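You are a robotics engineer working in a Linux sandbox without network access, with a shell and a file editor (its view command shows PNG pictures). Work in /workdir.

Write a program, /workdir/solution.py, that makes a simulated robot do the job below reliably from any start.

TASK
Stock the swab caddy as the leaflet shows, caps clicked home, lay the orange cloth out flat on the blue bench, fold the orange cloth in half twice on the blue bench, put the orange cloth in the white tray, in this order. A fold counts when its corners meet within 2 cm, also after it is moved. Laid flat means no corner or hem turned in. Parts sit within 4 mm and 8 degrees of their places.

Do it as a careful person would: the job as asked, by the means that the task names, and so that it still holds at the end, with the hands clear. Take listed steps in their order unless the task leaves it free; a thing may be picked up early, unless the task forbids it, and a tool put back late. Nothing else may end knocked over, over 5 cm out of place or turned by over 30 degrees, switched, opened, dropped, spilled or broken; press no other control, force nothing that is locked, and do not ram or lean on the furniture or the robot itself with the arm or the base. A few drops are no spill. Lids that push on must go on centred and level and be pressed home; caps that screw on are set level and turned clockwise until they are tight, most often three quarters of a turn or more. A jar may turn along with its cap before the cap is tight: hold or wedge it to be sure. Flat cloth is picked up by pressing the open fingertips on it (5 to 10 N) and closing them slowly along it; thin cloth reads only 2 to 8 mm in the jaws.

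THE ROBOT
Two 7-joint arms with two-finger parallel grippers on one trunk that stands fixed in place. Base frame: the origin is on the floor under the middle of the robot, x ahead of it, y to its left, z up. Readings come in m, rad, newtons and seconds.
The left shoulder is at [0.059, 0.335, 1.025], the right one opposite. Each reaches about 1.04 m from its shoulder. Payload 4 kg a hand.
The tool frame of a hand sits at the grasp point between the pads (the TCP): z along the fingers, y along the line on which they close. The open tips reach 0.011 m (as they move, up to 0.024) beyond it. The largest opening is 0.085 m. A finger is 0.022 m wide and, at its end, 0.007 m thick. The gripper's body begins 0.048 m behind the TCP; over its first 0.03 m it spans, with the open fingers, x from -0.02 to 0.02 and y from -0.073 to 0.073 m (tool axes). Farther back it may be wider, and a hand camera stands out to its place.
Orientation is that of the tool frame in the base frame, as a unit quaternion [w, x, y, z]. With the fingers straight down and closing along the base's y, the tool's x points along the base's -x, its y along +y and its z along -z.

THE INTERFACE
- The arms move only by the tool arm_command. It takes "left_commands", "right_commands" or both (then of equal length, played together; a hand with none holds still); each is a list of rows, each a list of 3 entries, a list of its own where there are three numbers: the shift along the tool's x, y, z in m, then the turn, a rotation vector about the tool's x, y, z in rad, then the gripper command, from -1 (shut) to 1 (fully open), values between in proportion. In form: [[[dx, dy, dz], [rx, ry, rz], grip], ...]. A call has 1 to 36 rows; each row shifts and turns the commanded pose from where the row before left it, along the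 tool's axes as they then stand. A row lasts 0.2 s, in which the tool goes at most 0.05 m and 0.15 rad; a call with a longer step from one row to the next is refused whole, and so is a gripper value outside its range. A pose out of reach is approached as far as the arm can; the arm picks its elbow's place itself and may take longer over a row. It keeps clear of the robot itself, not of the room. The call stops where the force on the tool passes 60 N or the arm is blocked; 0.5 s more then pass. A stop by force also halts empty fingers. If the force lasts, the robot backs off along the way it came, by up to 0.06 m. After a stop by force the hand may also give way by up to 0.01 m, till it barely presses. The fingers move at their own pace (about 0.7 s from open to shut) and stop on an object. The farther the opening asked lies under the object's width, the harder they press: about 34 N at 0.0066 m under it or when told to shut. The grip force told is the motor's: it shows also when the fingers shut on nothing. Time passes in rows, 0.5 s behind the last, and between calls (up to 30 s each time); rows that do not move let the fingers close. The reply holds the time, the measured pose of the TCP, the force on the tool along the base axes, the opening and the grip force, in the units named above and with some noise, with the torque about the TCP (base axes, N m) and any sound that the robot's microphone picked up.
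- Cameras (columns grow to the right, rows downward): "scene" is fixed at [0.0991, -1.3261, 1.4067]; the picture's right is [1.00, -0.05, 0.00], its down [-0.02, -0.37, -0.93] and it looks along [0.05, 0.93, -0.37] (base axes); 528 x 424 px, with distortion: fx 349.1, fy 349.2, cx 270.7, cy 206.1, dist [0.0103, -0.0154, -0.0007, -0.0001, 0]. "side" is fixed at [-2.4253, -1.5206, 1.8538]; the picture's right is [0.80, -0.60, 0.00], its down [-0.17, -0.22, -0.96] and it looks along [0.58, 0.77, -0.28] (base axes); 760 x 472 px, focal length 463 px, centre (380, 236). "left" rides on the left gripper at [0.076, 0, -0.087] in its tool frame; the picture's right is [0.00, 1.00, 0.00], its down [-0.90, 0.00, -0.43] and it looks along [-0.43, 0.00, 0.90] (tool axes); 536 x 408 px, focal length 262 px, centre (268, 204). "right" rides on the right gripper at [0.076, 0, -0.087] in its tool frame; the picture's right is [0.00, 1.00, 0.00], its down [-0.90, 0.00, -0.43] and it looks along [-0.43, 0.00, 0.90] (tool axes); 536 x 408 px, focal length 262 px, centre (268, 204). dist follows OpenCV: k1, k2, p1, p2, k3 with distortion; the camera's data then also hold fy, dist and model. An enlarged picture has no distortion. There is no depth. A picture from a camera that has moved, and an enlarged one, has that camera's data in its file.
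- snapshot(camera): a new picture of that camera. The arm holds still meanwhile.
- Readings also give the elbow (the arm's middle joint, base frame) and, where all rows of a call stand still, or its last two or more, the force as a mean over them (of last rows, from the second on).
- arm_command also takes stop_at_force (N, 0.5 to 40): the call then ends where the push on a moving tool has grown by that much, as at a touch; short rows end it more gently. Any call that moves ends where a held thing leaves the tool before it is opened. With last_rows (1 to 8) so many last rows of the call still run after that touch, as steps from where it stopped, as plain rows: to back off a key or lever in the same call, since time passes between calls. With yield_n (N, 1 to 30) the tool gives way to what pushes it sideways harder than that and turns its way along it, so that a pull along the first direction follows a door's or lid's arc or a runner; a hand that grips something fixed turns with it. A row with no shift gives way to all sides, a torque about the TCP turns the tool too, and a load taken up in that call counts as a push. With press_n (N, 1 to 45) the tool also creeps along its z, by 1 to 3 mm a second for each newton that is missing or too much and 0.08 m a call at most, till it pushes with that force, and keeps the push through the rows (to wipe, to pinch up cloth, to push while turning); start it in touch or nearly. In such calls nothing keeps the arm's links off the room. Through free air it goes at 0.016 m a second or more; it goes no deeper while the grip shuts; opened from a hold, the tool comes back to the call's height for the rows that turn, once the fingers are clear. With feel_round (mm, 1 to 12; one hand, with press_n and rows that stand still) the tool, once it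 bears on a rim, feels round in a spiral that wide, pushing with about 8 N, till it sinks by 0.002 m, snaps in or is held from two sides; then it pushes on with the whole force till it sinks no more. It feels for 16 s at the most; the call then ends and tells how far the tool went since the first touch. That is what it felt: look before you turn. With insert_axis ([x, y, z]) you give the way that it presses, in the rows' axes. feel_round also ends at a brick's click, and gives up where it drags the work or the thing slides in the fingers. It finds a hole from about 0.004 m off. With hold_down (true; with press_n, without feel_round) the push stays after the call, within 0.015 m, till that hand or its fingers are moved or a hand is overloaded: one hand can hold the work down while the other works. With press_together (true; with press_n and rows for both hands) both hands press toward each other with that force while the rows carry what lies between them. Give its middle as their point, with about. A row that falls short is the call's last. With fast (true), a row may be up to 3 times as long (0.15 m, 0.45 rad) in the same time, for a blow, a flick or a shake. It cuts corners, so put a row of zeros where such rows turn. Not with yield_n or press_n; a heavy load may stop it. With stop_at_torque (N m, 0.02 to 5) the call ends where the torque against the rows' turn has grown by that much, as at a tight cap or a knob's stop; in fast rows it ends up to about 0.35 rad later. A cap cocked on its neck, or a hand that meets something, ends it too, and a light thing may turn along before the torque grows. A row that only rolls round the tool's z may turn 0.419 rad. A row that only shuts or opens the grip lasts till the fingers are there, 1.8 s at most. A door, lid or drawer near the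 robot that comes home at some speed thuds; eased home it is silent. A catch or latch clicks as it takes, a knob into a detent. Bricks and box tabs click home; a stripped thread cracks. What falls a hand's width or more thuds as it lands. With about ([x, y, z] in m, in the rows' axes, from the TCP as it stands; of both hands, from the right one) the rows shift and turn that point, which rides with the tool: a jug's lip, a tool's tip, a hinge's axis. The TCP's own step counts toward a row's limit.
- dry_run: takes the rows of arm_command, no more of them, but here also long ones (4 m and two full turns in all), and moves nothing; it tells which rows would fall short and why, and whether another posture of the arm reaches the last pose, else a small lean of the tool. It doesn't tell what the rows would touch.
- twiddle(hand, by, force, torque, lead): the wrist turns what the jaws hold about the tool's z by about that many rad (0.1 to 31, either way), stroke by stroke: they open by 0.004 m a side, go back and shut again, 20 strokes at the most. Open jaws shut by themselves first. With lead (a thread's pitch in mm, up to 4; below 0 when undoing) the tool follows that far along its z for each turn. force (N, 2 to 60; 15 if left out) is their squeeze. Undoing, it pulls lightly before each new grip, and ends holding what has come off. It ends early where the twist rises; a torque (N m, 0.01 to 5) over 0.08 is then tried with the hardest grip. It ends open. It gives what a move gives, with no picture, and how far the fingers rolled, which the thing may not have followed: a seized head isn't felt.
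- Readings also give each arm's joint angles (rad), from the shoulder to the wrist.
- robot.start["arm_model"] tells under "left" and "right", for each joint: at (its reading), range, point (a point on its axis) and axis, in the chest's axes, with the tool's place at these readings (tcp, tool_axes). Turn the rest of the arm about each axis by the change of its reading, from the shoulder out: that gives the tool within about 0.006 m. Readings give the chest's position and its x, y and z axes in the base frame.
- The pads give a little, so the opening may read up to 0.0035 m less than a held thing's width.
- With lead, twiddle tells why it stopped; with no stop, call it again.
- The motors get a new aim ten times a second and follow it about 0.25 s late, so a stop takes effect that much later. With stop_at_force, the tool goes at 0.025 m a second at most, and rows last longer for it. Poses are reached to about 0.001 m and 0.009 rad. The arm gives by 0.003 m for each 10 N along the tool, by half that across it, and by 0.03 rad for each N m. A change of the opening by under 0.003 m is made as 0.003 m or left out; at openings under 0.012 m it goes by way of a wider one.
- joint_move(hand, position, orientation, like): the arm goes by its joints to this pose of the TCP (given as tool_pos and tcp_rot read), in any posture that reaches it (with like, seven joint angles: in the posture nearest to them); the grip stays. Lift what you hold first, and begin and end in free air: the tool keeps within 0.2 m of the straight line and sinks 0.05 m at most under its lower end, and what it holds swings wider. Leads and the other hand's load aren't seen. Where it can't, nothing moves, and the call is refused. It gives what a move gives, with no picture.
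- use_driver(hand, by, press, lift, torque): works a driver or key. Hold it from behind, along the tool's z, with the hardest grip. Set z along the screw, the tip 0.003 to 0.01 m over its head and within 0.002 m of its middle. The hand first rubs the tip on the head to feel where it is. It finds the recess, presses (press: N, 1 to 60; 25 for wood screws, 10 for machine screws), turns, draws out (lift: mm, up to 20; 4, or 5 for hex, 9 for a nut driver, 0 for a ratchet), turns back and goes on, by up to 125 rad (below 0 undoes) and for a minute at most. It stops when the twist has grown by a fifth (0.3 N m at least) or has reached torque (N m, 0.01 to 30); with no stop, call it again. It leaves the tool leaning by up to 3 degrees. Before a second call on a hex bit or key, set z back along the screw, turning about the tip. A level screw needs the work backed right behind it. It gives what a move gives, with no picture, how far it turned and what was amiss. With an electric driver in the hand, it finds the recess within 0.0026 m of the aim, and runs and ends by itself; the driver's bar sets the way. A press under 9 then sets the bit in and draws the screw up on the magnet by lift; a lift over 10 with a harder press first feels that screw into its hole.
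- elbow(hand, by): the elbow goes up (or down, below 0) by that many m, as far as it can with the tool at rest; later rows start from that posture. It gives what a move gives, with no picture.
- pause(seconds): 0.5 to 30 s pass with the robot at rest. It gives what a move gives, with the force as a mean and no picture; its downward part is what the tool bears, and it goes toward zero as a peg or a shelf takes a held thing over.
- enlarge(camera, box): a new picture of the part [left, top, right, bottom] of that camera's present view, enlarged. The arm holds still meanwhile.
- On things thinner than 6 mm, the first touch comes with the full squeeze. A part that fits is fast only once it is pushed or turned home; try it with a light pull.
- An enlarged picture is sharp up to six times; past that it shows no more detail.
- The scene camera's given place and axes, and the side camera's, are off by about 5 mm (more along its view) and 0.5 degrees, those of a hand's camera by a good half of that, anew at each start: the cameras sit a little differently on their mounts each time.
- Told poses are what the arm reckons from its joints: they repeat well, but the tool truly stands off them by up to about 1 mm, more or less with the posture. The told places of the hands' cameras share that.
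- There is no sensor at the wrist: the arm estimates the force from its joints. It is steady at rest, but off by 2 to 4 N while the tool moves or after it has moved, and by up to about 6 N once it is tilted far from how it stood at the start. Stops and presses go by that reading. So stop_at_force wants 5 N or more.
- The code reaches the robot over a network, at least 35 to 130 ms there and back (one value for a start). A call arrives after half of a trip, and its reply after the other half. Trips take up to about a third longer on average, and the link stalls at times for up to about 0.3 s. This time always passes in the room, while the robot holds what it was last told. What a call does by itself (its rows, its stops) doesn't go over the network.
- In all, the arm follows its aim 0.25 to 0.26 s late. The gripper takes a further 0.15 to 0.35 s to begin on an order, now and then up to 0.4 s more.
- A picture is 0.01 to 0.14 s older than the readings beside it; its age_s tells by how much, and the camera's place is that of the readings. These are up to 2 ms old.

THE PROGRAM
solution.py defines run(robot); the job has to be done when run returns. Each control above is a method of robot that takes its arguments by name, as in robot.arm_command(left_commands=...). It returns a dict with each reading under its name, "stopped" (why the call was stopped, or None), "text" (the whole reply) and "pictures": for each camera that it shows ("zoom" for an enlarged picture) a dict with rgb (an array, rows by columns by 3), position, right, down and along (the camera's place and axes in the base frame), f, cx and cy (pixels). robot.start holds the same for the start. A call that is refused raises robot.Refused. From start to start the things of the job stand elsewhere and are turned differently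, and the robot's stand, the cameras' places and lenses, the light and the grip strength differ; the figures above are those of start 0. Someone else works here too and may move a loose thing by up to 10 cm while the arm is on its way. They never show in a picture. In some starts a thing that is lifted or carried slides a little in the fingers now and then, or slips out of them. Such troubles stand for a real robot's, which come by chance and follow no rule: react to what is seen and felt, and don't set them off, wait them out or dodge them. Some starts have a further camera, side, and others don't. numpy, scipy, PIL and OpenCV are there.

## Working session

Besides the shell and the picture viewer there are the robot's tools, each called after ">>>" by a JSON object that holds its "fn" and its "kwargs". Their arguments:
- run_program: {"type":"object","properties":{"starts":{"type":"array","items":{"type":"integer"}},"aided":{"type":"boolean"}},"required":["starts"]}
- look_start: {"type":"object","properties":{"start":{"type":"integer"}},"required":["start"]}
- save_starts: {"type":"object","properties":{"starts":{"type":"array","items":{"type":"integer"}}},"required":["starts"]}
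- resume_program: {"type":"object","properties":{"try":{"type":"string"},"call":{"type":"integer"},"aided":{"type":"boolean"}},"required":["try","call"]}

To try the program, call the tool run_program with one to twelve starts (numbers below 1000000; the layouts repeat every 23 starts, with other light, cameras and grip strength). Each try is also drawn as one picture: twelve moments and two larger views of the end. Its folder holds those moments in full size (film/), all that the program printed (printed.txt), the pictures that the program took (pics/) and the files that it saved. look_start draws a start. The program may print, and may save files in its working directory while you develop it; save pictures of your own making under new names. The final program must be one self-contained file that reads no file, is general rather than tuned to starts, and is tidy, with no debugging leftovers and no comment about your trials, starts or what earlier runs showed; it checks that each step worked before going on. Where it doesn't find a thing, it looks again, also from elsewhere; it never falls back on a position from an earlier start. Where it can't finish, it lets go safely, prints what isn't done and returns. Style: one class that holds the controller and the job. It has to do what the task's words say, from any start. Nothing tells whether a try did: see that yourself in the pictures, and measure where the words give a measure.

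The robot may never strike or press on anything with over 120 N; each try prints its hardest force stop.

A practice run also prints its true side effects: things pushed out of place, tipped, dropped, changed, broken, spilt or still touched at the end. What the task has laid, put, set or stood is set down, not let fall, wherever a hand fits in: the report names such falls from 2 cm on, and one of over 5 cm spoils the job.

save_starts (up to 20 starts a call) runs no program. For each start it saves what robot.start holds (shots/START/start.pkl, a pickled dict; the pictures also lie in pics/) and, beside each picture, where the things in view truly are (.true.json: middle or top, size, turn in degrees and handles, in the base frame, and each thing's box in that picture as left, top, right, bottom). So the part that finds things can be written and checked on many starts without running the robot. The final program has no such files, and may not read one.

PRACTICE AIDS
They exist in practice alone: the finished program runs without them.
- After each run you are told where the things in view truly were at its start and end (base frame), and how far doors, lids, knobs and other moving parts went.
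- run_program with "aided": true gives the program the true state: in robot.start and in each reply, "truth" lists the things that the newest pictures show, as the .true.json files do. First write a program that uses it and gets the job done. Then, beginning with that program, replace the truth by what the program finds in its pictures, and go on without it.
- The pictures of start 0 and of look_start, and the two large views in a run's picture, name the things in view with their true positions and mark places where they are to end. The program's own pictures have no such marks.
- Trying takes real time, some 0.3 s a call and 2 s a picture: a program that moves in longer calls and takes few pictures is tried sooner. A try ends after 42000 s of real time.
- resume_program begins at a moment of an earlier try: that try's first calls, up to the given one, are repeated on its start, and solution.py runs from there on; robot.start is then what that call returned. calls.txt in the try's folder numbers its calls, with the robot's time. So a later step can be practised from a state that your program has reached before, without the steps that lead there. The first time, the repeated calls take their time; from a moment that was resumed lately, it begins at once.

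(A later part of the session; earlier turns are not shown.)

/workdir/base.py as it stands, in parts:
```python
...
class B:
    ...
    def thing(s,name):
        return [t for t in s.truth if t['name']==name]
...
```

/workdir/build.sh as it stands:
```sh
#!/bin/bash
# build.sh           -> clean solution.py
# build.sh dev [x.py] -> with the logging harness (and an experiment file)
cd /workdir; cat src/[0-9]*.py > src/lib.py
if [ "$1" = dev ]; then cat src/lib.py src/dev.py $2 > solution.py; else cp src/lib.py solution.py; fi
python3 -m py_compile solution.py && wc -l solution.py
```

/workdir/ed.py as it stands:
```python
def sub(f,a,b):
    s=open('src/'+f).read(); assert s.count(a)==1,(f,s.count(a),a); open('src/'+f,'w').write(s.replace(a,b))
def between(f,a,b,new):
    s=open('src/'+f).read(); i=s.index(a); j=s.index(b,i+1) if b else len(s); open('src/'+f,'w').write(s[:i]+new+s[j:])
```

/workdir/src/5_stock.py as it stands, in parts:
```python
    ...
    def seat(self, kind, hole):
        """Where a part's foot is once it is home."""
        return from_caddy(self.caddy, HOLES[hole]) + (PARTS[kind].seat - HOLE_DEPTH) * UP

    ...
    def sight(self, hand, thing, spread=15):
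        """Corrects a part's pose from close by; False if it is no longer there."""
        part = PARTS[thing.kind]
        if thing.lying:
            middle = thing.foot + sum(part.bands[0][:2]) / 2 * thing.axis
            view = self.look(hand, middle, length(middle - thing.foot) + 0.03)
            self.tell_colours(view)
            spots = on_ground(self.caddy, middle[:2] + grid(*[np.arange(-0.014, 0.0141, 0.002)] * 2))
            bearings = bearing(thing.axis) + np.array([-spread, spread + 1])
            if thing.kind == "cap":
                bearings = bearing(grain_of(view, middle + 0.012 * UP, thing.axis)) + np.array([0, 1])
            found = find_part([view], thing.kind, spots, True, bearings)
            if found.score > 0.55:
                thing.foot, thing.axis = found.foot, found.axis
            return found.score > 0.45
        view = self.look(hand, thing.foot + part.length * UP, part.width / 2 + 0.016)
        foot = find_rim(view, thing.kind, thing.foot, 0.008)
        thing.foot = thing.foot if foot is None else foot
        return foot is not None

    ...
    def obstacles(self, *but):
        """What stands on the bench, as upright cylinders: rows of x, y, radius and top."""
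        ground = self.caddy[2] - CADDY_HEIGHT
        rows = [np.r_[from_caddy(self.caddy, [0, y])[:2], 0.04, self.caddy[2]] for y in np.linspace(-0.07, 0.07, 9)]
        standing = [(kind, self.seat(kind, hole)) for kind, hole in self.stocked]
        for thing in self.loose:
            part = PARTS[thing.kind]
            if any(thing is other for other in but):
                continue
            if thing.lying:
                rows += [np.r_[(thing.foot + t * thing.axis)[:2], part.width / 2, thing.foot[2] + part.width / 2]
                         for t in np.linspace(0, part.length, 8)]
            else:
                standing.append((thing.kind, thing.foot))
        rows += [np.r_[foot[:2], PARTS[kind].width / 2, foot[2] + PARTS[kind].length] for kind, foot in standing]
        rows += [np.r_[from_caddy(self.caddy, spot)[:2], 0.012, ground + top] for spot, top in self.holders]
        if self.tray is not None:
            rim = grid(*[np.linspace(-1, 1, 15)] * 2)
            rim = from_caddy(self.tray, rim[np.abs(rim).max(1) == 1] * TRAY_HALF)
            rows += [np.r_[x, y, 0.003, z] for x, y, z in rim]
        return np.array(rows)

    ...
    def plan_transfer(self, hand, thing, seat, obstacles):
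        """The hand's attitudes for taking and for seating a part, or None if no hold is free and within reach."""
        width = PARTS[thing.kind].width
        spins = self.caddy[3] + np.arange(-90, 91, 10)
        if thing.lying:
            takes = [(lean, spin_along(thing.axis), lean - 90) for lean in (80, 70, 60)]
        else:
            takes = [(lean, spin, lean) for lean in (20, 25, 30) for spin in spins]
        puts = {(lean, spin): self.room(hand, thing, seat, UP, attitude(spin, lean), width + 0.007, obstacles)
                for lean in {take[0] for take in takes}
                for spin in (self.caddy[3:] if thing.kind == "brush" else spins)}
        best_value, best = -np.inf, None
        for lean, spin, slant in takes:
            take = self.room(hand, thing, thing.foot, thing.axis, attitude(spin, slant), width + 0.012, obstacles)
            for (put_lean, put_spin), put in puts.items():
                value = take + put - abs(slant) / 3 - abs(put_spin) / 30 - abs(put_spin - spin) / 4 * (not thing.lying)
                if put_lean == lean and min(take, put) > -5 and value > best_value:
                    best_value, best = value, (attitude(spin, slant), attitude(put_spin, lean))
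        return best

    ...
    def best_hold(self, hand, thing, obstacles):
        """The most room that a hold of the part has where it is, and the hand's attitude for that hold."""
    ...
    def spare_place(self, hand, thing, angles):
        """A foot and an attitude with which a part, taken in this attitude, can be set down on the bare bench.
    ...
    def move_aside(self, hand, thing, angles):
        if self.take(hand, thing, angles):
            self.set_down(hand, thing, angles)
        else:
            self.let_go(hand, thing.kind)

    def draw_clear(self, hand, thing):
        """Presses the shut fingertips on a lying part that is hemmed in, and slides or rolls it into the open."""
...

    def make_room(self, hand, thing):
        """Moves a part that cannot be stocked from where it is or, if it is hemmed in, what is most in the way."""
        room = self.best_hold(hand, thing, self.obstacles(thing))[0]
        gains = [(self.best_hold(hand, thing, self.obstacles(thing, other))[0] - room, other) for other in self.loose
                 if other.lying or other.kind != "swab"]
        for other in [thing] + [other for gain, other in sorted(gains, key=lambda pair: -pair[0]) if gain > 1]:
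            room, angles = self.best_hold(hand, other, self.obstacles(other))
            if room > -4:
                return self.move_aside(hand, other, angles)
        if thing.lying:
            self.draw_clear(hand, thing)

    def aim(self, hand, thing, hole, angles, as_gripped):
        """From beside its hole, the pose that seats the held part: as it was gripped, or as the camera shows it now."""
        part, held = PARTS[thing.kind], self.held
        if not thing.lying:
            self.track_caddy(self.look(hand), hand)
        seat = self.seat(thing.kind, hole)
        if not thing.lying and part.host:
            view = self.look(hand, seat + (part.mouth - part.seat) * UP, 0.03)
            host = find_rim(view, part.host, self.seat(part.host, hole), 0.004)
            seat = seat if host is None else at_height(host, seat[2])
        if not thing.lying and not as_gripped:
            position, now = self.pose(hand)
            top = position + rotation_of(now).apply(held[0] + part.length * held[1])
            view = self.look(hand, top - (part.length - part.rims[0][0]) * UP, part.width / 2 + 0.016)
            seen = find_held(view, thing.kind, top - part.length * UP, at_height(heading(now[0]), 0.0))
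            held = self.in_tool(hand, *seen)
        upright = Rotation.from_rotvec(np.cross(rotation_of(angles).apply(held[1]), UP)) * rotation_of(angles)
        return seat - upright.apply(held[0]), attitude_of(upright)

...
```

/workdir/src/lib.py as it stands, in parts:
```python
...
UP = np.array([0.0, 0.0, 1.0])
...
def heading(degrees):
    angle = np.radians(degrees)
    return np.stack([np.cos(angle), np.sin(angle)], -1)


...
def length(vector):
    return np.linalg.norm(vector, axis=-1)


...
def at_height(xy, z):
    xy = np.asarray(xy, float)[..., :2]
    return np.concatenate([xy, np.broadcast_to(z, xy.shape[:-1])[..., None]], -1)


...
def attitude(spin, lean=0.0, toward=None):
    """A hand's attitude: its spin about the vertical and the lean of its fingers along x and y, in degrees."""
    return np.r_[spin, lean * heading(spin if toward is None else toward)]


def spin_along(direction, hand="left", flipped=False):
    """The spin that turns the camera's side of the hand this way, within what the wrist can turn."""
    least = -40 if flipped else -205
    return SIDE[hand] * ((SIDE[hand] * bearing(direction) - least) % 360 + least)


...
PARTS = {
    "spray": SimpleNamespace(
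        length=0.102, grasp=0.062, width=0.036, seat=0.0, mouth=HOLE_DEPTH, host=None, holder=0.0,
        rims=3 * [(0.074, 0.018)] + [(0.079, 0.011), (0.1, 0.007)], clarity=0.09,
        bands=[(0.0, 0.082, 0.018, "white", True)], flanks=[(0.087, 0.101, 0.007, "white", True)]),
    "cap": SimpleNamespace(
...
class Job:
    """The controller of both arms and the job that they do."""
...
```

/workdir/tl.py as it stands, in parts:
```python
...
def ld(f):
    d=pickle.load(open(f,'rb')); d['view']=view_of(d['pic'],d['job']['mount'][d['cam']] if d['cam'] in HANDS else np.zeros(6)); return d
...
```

```bash
cd /workdir && python3 - <<'E'
from ed import *
between('5_stock.py','    def make_room(','    def aim(','''    def make_room(self, hand, thing):
        """Moves a part that cannot be stocked from where it is or, if it is hemmed in, what is most in the way."""
        def room_without(*others):
            return self.best_hold(hand, thing, self.obstacles(thing, *others))[0]

        grasp = thing.foot + PARTS[thing.kind].grasp * thing.axis
        near = [other for other in self.loose if (other.lying or other.kind != "swab") and other is not thing
                and length((other.foot + PARTS[other.kind].length / 2 * other.axis - grasp)[:2]) < 0.11]
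        near.sort(key=lambda other: 50 * length((other.foot - grasp)[:2]) - room_without(other))
        for other in [thing] + near * int(room_without(*near) > room_without() + 1):
            room, angles = self.best_hold(hand, other, self.obstacles(other))
            if room > -4:
                return self.move_aside(hand, other, angles)
        if thing.lying:
            self.draw_clear(hand, thing)

''')
sub('5_stock.py','for lean in (80, 70, 60)]','for lean in (82, 70, 60)]')
E
./build.sh; cat > t18.py <<'E'
from t8 import *
def J(f):
    D=ld(f); job=Job(R); vars(job).update(D['job']); return job
job=J('runs/075_start105/0275_sight.pkl'); th=[t for t in job.loose if t.kind=='brush'][0]; ob=job.obstacles(th); seat=job.seat('brush','brush')
for lean in (84,82,80): print(lean,job.room('left',th,seat,UP,attitude(job.caddy[3],lean),0.02,ob),job.room('left',th,th.foot,th.axis,attitude(spin_along(th.axis),lean-90),0.025,ob))
job=J('runs/075_start9/0133_sight.pkl'); th=[t for t in job.loose if t.kind=='swab' and t.lying][0]
def aside(h,o,a):
    f,b=job.spare_place(h,o,a); print('aside',o.kind,f,b); o.foot=f
    if o.lying: o.axis=at_height(heading(b[0]),0.0)
job.move_aside=aside; job.draw_clear=lambda *a:print('draw')
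for k in range(7):
    p=job.plan_transfer('left',th,job.seat('swab','left tube'),job.obstacles(th))
    if p: print(p); break
    job.make_room('left',th)
E
python3 t18.py; cat src/6_cloth.py
```

```text
1767 solution.py
84 -8.253017971290438 0.0
82 -2.228990936532612 -1.3067534111696044
80 0.0 -4.104716685547597
aside torch [0.687 0.096 0.741] [ 0. 20.  0.]
aside vial [0.733 0.485 0.741] [ 0. 20.  0.]
aside spray [0.633 0.487 0.741] [ 0. 20.  0.]
aside brush [0.649 0.097 0.747] [-180.   -0.   -0.]
draw
draw
draw

    # ------------------------------------------------------------ seeing the cloth

    def cloth_mask(self, view):
        """The cloth's pixels, without the caddy whose yellow is near its colour."""
        mask = np.uint8(orange_mask(view.rgb))
        block = from_caddy(self.caddy, grid([-1, 1], [-1, 1]) * np.add(CADDY_HALF, 0.006))
        cv2.fillConvexPoly(mask, cv2.convexHull(np.int32(project(view, np.r_[block, block - CADDY_HEIGHT * UP]))), 0)
        return mask

    def cloth_outline(self, view):
        return outline_of(view, self.cloth_mask(view), self.bench + 0.002)

    def overview(self, hand, y):
        """A picture from high above this part of the bench."""
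        self.move(hand, ([0.59, y, self.bench + 0.37], attitude(SIDE[hand] * max(SIDE[hand] * y - 0.1, 0) * 70, 18, 0)))
        return self.look(hand)

    def see_cloth(self):
        """The cloth's outline from above, with the hands clear of it; the tray and the bench are noted on the way."""
        self.opening.update(left=FULL_OPENING, right=FULL_OPENING)
        self.park(*HANDS)
        for hand, y in (("right", -0.03), ("right", -0.35), ("left", 0.3)):
            view = self.overview(hand, y)
            self.note_tray(view)
            self.front = self.front or find_bench_edge(view, self.bench)
            outline = self.cloth_outline(view)
            if outline is not None and area_of(outline) > 0.005 and abs(outline[:, 1].mean() - y) < 0.22:
                return outline
        raise Unfinished("the cloth was not found")

    def note_tray(self, view):
        tray = find_tray(view, self.bench)
        self.tray = self.tray if tray is None else tray
        return tray is not None

    def sight_corner(self, hand, corner):
        """A corner seen again from close above."""
        outline = self.cloth_outline(self.look(hand, at_height(corner.tip, self.bench), 0.08))
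        found = [other for other in ([] if outline is None else find_corners(outline))
                 if length(other.tip - corner.tip) < 0.025 and other.inward @ corner.inward > 0.7]
        if not found:
            raise Setback("the cloth has moved")
        return min(found, key=lambda other: length(other.tip - corner.tip))

    def sight_tip(self, hand, expected):
        """Where the near hem and this hand's side of the cloth meet, seen from close by."""
        outline = self.cloth_outline(self.look(hand, at_height(expected, self.bench), 0.08))
        if outline is not None:
            ahead, inward = ((outline - expected) * [1, -SIDE[hand]])[length(outline - expected) < 0.08].T
            side = inward[ahead > 0.025].min(initial=1.0)
            hem = ahead[inward > side + 0.01].min(initial=1.0)
            if length([hem, side]) < 0.045:
                return outline[length(outline - expected - [hem, -SIDE[hand] * side]).argmin()]
        raise Setback("the cloth's corner is not where it should be")

    def unmoved(self, hand, outline):
        """Whether this hand sees the cloth's border where the outline has it."""
        view = self.look(hand)
        seen = np.where(above_fingers(view), self.cloth_mask(view), np.nan)
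        inward = 0.012 * turned(unit(np.roll(outline, -5, 0) - np.roll(outline, 5, 0)), 90)
        steps = np.subtract(*[sample(view, seen, at_height(outline + way, self.bench)) for way in (inward, -inward)])
        return np.nansum(steps) >= 0.5 * np.isfinite(steps).sum()

    def beyond_tray(self, points):
        """How far each point lies outside the tray's rim; below zero within it."""
        return np.ones(len(points)) if self.tray is None else (np.abs(to_caddy(self.tray, points)) - TRAY_HALF).max(1)

    def is_free(self, points):
        """Whether a fingertip at these points is clear of the tray and of the caddy's board."""
        beside_board = (np.abs(to_caddy(self.caddy, points) - BOARD_MIDDLE) - BOARD_HALF).max(1)
        return min(self.beyond_tray(points).min(), beside_board.min()) > 0.015

    def lane(self, points=None):
        """The y at which a shape, by default the flat cloth, has most room between the caddy's board and the tray."""
        square = grid(*[np.linspace(-1, 1, 21)] * 2)
        square = square[np.abs(square).max(1) == 1]
        points = CLOTH_SIDE / 2 * square + [self.front + CLOTH_SIDE / 2, 0] if points is None else points

        def gaps(border):
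            return (border[:, None, 1] - points[:, 1])[np.abs(border[:, None, 0] - points[:, 0]) < 0.015]

        most = gaps(from_caddy(self.caddy, BOARD_MIDDLE + square * BOARD_HALF)).min(initial=0.1)
        least = -1.0 if self.tray is None else gaps(from_caddy(self.tray, square * TRAY_HALF)).max(initial=-1.0)
        return max((most + least) / 2, min(most - 0.015, -0.025))

    # ------------------------------------------------------------ taking hold of the cloth

    def has_cloth(self, hand):
        return self.opening[hand] == 0 and 0.0007 < self.state[hand + "_opening"] < 0.016

    def fingertips(self, hand):
        position, angles = self.pose(hand)
        return position + fingertip_depth(0.0) * rotation_of(angles).apply(UP)

    def jaw(self, hand, spot, height, lean=0.0, way=0.0):
        """The pose with the shut fingertips over a spot, the pads facing this way and the fingers leaning along it.

        The fingers turn outward as far as is needed to keep the wrist off the shoulder."""
        for way in way + SIDE[hand] * np.arange(30):
            pose = fingertips_at(at_height(spot, self.bench + height), attitude(way + SIDE[hand] * 90, lean, way))
            if overreach(hand, *pose) > WRIST_NEAREST - WRIST_REACH:
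                break
        return within_reach(hand, *pose)

    def abreast(self, x, y, height, chord, lean=0.0, way=0.0):
        """Poses for both hands side by side, their fingertips a chord apart about this point."""
        return {hand: self.jaw(hand, [x, y] + SIDE[hand] * chord / 2 * heading(way + 90), height, lean, way)
                for hand in HANDS}

    def pinch(self, spot):
        """Presses the open fingertips on the cloth here, shuts them slowly along it and lifts it a little."""
        hand = HANDS[int(spot[1] < self.lane())]
        self.park(*HANDS)
        self.opening[hand] = PINCH_OPENING
        self.reach(*[{hand: self.jaw(hand, spot, height)} for height in (0.2, 0.08)])
        self.feel(hand, *self.jaw(hand, spot, -0.005))
        rows = [self.row(hand)] * 2
        for self.opening[hand] in np.linspace(PINCH_OPENING, 0.0, 10)[1:]:
            rows.append(self.row(hand))
        self.play({hand: rows + [self.row(hand)] * 2}, press_n=7)
        self.lift(hand)
        return self.has_cloth(hand)

    def drag(self, *stages):
        """Presses the shut fingertips on the cloth at the first stage's places and draws it through the others."""
        def over(stage, height):
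            return {hand: self.jaw(hand, spot, height, 0, way) for hand, (spot, way) in stage.items()}

        hands = list(stages[0])
        self.move_both(over(stages[0], 0.006), step=0.012)
        self.play({hand: [self.row(hand)] * 5 for hand in hands}, press_n=6)
        height = np.mean([self.fingertips(hand)[2] for hand in hands]) - self.bench
        self.move_both(*[over(stage, height) for stage in stages[1:]], step=0.015, press_n=6)
        self.lift(*hands)

    def drag_corner(self, hand, corner):
        """Drags a corner under a fingertip till it juts over the bench's edge."""
        turn = -bearing(corner.inward)
        self.park(hand)
        self.opening[hand] = 0.0
        self.reach(*[{hand: self.jaw(hand, corner.tip + CORNER_HOLD * corner.inward, height, 0, -turn / 2)}
                     for height in (0.14, 0.07)])
        corner = self.sight_corner(hand, corner)
        spots = np.linspace(corner.tip + CORNER_HOLD * corner.inward, [self.front + 0.012, self.lane()], 11)
        self.drag(*[{hand: (spot, turn * (min(count / 8, 1) - 0.5))} for count, spot in enumerate(spots)])

    def slide(self, outline, hem, folds, past_edge):
        """Slides the cloth under two fingertips till this hem is the near one, so far past the edge; gives its ends."""
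        turn, middle = np.clip(-hem.way, -95, 95), centre_of(outline)
        spot, now, chord = middle, -turn / 2, 0.18
        if folds:
            crease = side_facing(find_sides(outline), hem.way - 90 * folds)
            spot, now = crease.ends.mean(0) + 0.01 * heading(crease.way), crease.way % 360 - 180
            chord = 0.24 - 0.06 * folds
        elif abs(turn) < 55:
            spot, now, chord = hem.ends.mean(0) + 0.055 * heading(hem.way), hem.way, max(hem.length - 0.09, 0.12)
        goal = self.front + past_edge + (middle - hem.ends.mean(0)) @ heading(hem.way)
        stages = []
        for x, angle in np.linspace([middle[0], 0], [goal, turn], 2 + int(abs(turn) / 10)):
            y = self.lane(turned(outline[::4] - middle, angle) + [x, 0]) if stages else middle[1]
            between = [x, y] + turned(spot - middle, angle)
            half = chord / 2 * heading(now + angle + 90)
            stages.append({hand: (between + SIDE[hand] * half, now + angle) for hand in HANDS})
        self.park("right")
        self.opening.update(left=0.0, right=0.0)
        self.reach(*[self.abreast(*spot, height, chord, 0, now) for height in (0.14, 0.03)])
        if not all(self.unmoved(hand, outline) for hand in HANDS):
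            raise Setback("the cloth has moved")
        self.drag(*stages)
        return [x, y] + turned(hem.ends - middle, turn)

    def square_up(self, outline, way, folds):
        """Slides the cloth till the hem that faces this way lies along the bench's edge; gives the outline and hem."""
        for _ in range(6):
            hem = side_facing(find_sides(outline), way)
            if abs(hem.way) < 15 and hem.ends[:, 0].min() > self.front + 0.006:
                return outline, hem
            left, right = self.slide(outline, hem, folds, MARGIN)
            outline, way = self.see_cloth(), bearing(turned(right - left, 90))
        raise Setback("the cloth did not come to the bench's edge")

    def present(self, outline, way, folds):
        """Slides the cloth till the hem that faces this way juts over the bench's edge; gives that hem's ends."""
        return self.slide(*self.square_up(outline, way, folds), folds, -OVERHANG)

    def grip_edge(self, ys):
        """Takes the jutting hem by its faces at each hand's y, the lower finger rising along the bench's edge."""
        x, ahead = self.front - 0.003, heading(EDGE_LEAN)[0] / 2
        self.reach({hand: self.jaw(hand, [x - 0.025, y], 0.0, EDGE_LEAN) for hand, y in ys.items()})
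        self.move_both({hand: self.jaw(hand, [x + ahead * EDGE_OPENING, y], 0.0, EDGE_LEAN) for hand, y in ys.items()},
                       step=0.015)
        rows = {hand: [] for hand in ys}
        for hand in ys:
            back = rotation_of(self.pose(hand)[1]).inv().apply([-ahead * EDGE_OPENING / 5, 0.0, 0.0002])
            for self.opening[hand] in np.linspace(EDGE_OPENING, 0.0, 6)[1:]:
                rows[hand].append(self.row(hand, back))
        self.play({hand: rows[hand] + [self.row(hand)] * 3 for hand in ys})
        if not all(self.has_cloth(hand) for hand in ys):
            self.let_go_hem(*ys)
            raise Setback("the cloth was not gripped")

    def come_to_edge(self, ys):
        """Brings the open fingers to just above the bench's edge at each hand's y."""
        self.opening.update(left=EDGE_OPENING, right=EDGE_OPENING)
        self.park(*HANDS)
        self.reach(*[{hand: self.jaw(hand, [self.front - 0.03, y], height, lean) for hand, y in ys.items()}
                     for height, lean in ((0.16, 10), (0.06, EDGE_LEAN - 10))])

    def take_hem(self, ends, insets):
        """Takes the jutting hem so far in from each hand's end; gives how deep it lies between the fingers."""
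        ends = dict(zip(HANDS, ends))
        ys = {hand: end[1] - SIDE[hand] * insets[hand] for hand, end in ends.items()}
        self.come_to_edge(ys)
        tips = np.array([self.sight_tip(hand, end) for hand, end in ends.items() if insets[hand] < 0.04])
        if gaps_to(np.array(list(ends.values())), tips).max() > 0.025:
            raise Setback("the cloth has moved")
        self.grip_edge(ys)
        return np.mean([self.fingertips(hand)[0] for hand in ys]) - tips[:, 0].mean()

    def hang(self, ends, insets):
        """Lifts the cloth by its jutting hem and combs it; gives how far apart the fingertips are and how deep in."""
        chord, depth = ends[0, 1] - ends[1, 1] - sum(insets.values()), self.take_hem(ends, insets)
        aside = (insets["right"] - insets["left"]) / 2
        self.draw(chord, (0.02, 0.1, 40), (0.0, 0.33, 15), (-0.11, 0.33, 5), *COMB, aside=aside)
        return chord, depth

    # ------------------------------------------------------------ letting go of the cloth

    def lift(self, *hands):
        self.move_both({hand: within_reach(hand, self.pose(hand)[0] + 0.06 * UP, self.pose(hand)[1]) for hand in hands},
                       step=0.015)

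    def release(self, *hands):
        """Opens the fingers and lifts them off the cloth."""
        self.set_opening(hands, EDGE_OPENING)
        self.lift(*hands)

    def let_go_hem(self, *hands, aside=0.0):
        """Opens the leaning fingers by raising the upper one, and draws them off the hem: so far outward, then back."""
        rows = {hand: [] for hand in hands}
        for hand in hands:
            rise = [0.0, 0.003 * np.sign(rotation_of(self.pose(hand)[1]).apply([0.0, 1.0, 0.0])[2]), 0.0]
            for count, self.opening[hand] in enumerate(np.linspace(0.014, 0.038, 5)):
                rows[hand] += [self.row(hand, rise)] if count else [self.row(hand)] * 3
        self.play(rows)
        poses = {hand: self.pose(hand) for hand in hands}
        stages = [{}, {}, {}, {}]
        for hand, (position, angles) in poses.items():
            outward, _, along = rotation_of(angles).apply(np.eye(3))
            beside = position + aside * (outward + UP / 5)
            stages[0][hand] = (position + beside) / 2 + aside / 10 * UP, angles
            stages[1][hand] = beside, angles
            stages[2][hand] = beside - 0.035 * along, angles
            above = beside + at_height(-0.03 * unit(along[:2]), 0.16)
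            stages[3][hand] = within_reach(hand, above, angles * [1, 0.2, 0.2])
        if aside:
            self.move_both(*stages[:2], step=0.006)
        self.move_both(*stages[2:], step=0.02)

    def put_down(self):
        """Hangs whatever the hands hold of the cloth, combs it and lays it down with its lowest part nearest."""
        holding = [hand for hand in HANDS if self.has_cloth(hand)]
        if not holding:
            return
        self.park(*[hand for hand in HANDS if hand not in holding])
        chord = length(self.fingertips(holding[0]) - self.fingertips(holding[-1]))
        drop = 0.44 - 0.4 * chord
        for hand in holding:
            self.splay(hand)
        for x, height, lean in ((0.05, drop, 10), (-0.11, drop, 5), *COMB, (drop - 0.06, 0.04, 20)):
            poses = self.abreast(self.front + x, self.lane(), height, chord, lean)
            self.move_both({hand: poses[hand] for hand in holding}, step=0.02)
        self.release(*holding)
        self.lead = 0.0

    # ------------------------------------------------------------ laying the cloth flat

    def draw(self, chord, *points, aside=0.0):
        """Carries the held hem level along the lane, through points given by way past the edge, height and lean."""
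        y = self.lane() + aside
        self.reach(*[self.abreast(self.front + x, y, height, chord, lean) for x, height, lean in points], step=0.02)

    def shake_out(self, outline):
        """Lifts the cloth by its top layer near a corner that stands out sideways, so that its folds fall open."""
        middle = centre_of(outline)
        across = np.linalg.svd(outline - middle, full_matrices=False)[2][1]
        corners = sorted(find_corners(outline), key=lambda corner: -abs((corner.tip - middle) @ across))
        spots = [corner.tip + 0.055 * corner.inward for corner in corners]
        for spot in [spot for spot in spots if self.is_free(spot[None])][:2] + [middle]:
            if self.pinch(spot):
                return self.put_down()

    def open_up(self, outline):
        """Lifts the heap by a corner and draws it up over the bench's edge, so that its lowest corner lies clear."""
        hand = "right"
        goal = [self.front, self.lane()]
        corners = [corner for corner in find_corners(outline) if abs(bearing(corner.inward)) < 140
                   and self.is_free(np.linspace(corner.tip + CORNER_HOLD * corner.inward, goal, 12))]
        if not corners:
            return self.shake_out(outline)
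        self.drag_corner(hand, min(corners, key=lambda corner: corner.angle + abs(bearing(corner.inward)) / 6))
        outline = self.see_cloth()
        x, y = outline[outline[:, 0] < outline[:, 0].min() + 0.015].mean(0)
        if x > self.front - 0.003:
            raise Setback("the corner does not jut over the edge")
        self.come_to_edge({hand: y})
        self.grip_edge({hand: y})
        self.reach({hand: self.jaw(hand, [self.front + 0.03, y], 0.1, 40)}, step=0.02)
        self.put_down()

    def lay_flat(self, outline):
        """One round of laying the cloth out: by its best hem if it lies mostly open, else by a corner."""
        spread = area_of(outline) / CLOTH_SIDE ** 2
        patience = 1 if spread < 0.6 else 3
        if len(self.spreads) >= patience and spread < self.spreads[-patience] + 0.033:
            self.spreads = []
            return self.shake_out(outline)
        self.spreads.append(spread)
        hidden = max(0.9 - spread, 0.02)
        hem = min((side for side in find_sides(outline) if side.length > 0.17),
                  key=lambda side: side.flaw + hidden * abs(side.way - self.lead) / 200, default=None)
        if (hidden > 0.35 or hem is None
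                or not self.is_free(np.linspace(hem.ends, centre_of(outline), 8)[2:].reshape(-1, 2))):
            return self.open_up(outline)
        sure, unsure = HANDS if hem.ends[0, 0] < hem.ends[1, 0] else HANDS[::-1]
        ends = self.present(outline, hem.way, 0)
        span = ends[0, 1] - ends[1, 1]
        insets = dict.fromkeys(HANDS, FINGER_HALF)
        if span < CLOTH_SIDE - 0.02:
            insets = {sure: 0.016, unsure: min(CLOTH_SIDE - span + FINGER_HALF, span - 0.14)}
        chord, _ = self.hang(ends, insets)
        self.draw(chord, (0.3, 0.05, 10), (0.33, 0.02, 10), aside=(insets["right"] - insets["left"]) / 2)
        self.release(*HANDS)
        self.lead = 90 * np.sign(insets["left"] - insets["right"])

    def hold_down(self, hand):
        self.play({hand: [self.row(hand)] * 8}, press_n=9, hold_down=True)

    def smooth(self, outline):
        """Strokes each curled corner outward and presses it flat, while the other hand holds the cloth down."""
        def over(hand, inset, height):
            inward = unit(corners.mean(0) - tips[hand])
            return {hand: self.jaw(hand, tips[hand] + inset * inward, height, 30, bearing(inward * np.sign(inward[0])))}

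        outline, _ = self.square_up(outline, 0, 0)
        corners = fit_corners(outline)
        self.opening.update(left=0.0, right=0.0)
        self.park("right")
        for index in curled_corners(outline):
            hand, holder = HANDS[::-1] if index in (1, 2) else HANDS
            tips = {hand: corners[index], holder: corners[index - 2]}
            self.reach({**over(hand, 0.07, 0.12), **over(holder, 0.07, 0.12)})
            if not any(self.unmoved(each, outline) for each in HANDS):
                raise Setback("the cloth has moved")
            self.reach({**over(hand, 0.07, 0.03), **over(holder, 0.07, 0.03)})
            self.move_both(over(holder, 0.07, 0.007), step=0.015)
            self.hold_down(holder)
            self.move_both(over(hand, 0.07, 0.022), over(hand, 0.022, 0.011), step=0.008)
            self.hold_down(hand)
            self.lift(*HANDS)

    # ------------------------------------------------------------ folding the cloth and putting it away

    def fold(self, outline, folds):
        """Folds the cloth in half: trails the far hem onto the bench and brings the held one back on top of it."""
        sides = [side for side in find_sides(outline) if not folds or side.length < 0.2]
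        ends = self.present(outline, side_facing(sides, -45 * folds).way, folds)
        chord, depth = self.hang(ends, dict.fromkeys(HANDS, FINGER_HALF))
        self.draw(chord, (0.28, 0.09, 25), (0.235, 0.113, 25), (0.18, 0.11, 27), (0.128, 0.085, 35))
        middle = np.array([self.front + 0.05, self.lane()])
        ends = [self.sight_tip(hand, middle + [0.0, SIDE[hand] * (chord / 2 + FINGER_HALF)]) for hand in HANDS]
        way = bearing(ends[0] - ends[1]) - 90
        goal = np.mean(ends, 0) + (depth + 0.005 * folds) * heading(way)
        self.reach(self.abreast(*goal + 0.02 * heading(way), 0.045, chord, 50, way),
                   self.abreast(*goal, 0.014 + 0.003 * folds, chord, EDGE_LEAN, way), step=0.012)
        self.let_go_hem(*HANDS, aside=0.024)

    def over_tray(self, chord, along, height, lean):
        """Poses for both hands over the tray, the left one turned and leaned toward it to lengthen its reach."""
        way = (self.tray[3] + 50) % 90 - 50
        way -= np.clip(way + 25, -8, 8)
        twist = np.clip(-42 - way, -35, 0)
        left, right = (self.tray[:2] + turned([along, y], way) for y in (chord / 2 + 0.0003 * twist, -chord / 2))
        return {"left": self.jaw("left", left, height + 0.004, 1.25 * lean, way + twist),
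                "right": self.jaw("right", right, height, lean, way)}

    def way_into_tray(self, chord):
        """The stages that lay the held cloth into the tray, as near to its middle as the left arm reaches."""
        for short in np.arange(0.0, 0.045, 0.005):
            stages = [self.over_tray(chord, *point) for point in LAY_IN - [short, 0, 0]]
            if all(overreach("left", *stage["left"]) < -0.005 for stage in stages):
                break
        return stages

    def put_away(self, outline):
        """Takes the folded cloth by two corners and lays it flat into the tray, its far side first."""
        self.locate_tray()
        ends = self.present(outline, 0, 2)
        insets = {"left": FINGER_HALF, "right": 0.016}
        chord = ends[0, 1] - ends[1, 1] - sum(insets.values())
        self.take_hem(ends, insets)
        self.draw(chord, (0.03, 0.1, 45), (0.08, 0.2, 45))
        self.reach(self.way_into_tray(chord)[0], step=0.025)
        self.note_tray(self.look("right"))
        self.reach(*self.way_into_tray(chord), step=0.015)
        self.let_go_hem(*HANDS)

    def centre_in_tray(self, outline):
        """Slides the folded cloth under a fingertip off the tray's wall and into its middle."""
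        start = centre_of(outline)
        ahead = 0.035 * unit(self.tray[:2] - start)
        self.park("right")
        self.opening["right"] = 0.0
        self.reach(*[{"right": self.jaw("right", start + ahead, height)} for height in (0.14, 0.04)])
        self.drag(*[{"right": (spot + ahead, 0)} for spot in (start, self.tray[:2])])

    def locate_tray(self):
        """Looks at the tray from above, and along the bench for it if it is not there."""
        for y in ([] if self.tray is None else [self.tray[1]]) + [-0.35, -0.6, -0.1]:
            if self.note_tray(self.overview("right", y)):
                return
        raise Unfinished("the tray was not found")

    def do_cloth(self):
        """Looks at the cloth before each step and goes on from the last state that it is seen to have reached."""
        folds, smoothed, centred = 0, False, False
        for _ in range(50):
            outline = self.see_cloth()
            beyond = self.beyond_tray(outline)
            in_tray = folds == 2 and is_packet(outline) and beyond.mean() < -0.01
            if in_tray and beyond.max() < (0.005 if centred else -0.008):
                return
            reached = [count for count in range(folds + 1) if has_shape(outline, count) and beyond.min() > -0.005]
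            self.steps_done = 2 + min(reached, default=-1)
            try:
                if in_tray and not centred:
                    self.centre_in_tray(outline)
                    centred = True
                elif not smoothed and has_shape(outline, 0, 0.025) and len(curled_corners(outline)):
                    self.smooth(outline)
                    smoothed = True
                elif not reached:
                    folds, smoothed, centred = 0, False, False
                    self.lay_flat(outline)
                elif reached[0] < 2:
                    folds, self.spreads = reached[0] + 1, [1.0]
                    self.fold(outline, reached[0])
                else:
                    self.put_away(outline)
            except Setback:
                self.put_down()
        raise Unfinished("the cloth is not folded in the tray")
```

```bash
cd /workdir && python3 - <<'E'
from ed import *
sub('5_stock.py','for lean in (82, 70, 60)]','for lean in (81, 70, 60)]')
sub('5_stock.py','''            part = PARTS[thing.kind]
            if any(thing is other for other in but):
                continue
            if thing.lying:
                rows += [np.r_[(thing.foot + t * thing.axis)[:2], part.width / 2, thing.foot[2] + part.width / 2]
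                         for t in np.linspace(0, part.length, 8)]
''','''            if any(thing is other for other in but):
                continue
            if thing.lying:
                rows += [np.r_[(thing.foot + t * thing.axis)[:2], radius, thing.foot[2] + radius]
                         for low, high, radius, *_ in PARTS[thing.kind].bands + PARTS[thing.kind].flanks
                         for t in np.linspace(low, high, 7)]
''')
sub('5_stock.py','- grasp)[:2]) < 0.11]','- grasp)[:2]) < 0.09]')
E
./build.sh; sed -i 's/(84,82,80)/(81,)/' t18.py; python3 t18.py
```

```text
1767 solution.py
81 0.0 -2.72561577498499
aside cap [0.693 0.486 0.741] [ 0. 20.  0.]
aside torch [0.687 0.096 0.741] [ 0. 20.  0.]
(array([-160.614,    8.49 ,    2.987]), array([-0.819, 80.992, -1.157]))
```

```bash
cd /workdir && ./build.sh && rm -rf old/src_076 && cp -r src old/src_076 && awk 'length>120' solution.py | wc -l; python3 -m pyflakes solution.py 2>&1 | head
```

```text
1767 solution.py
0
python3.13: No module named pyflakes
```

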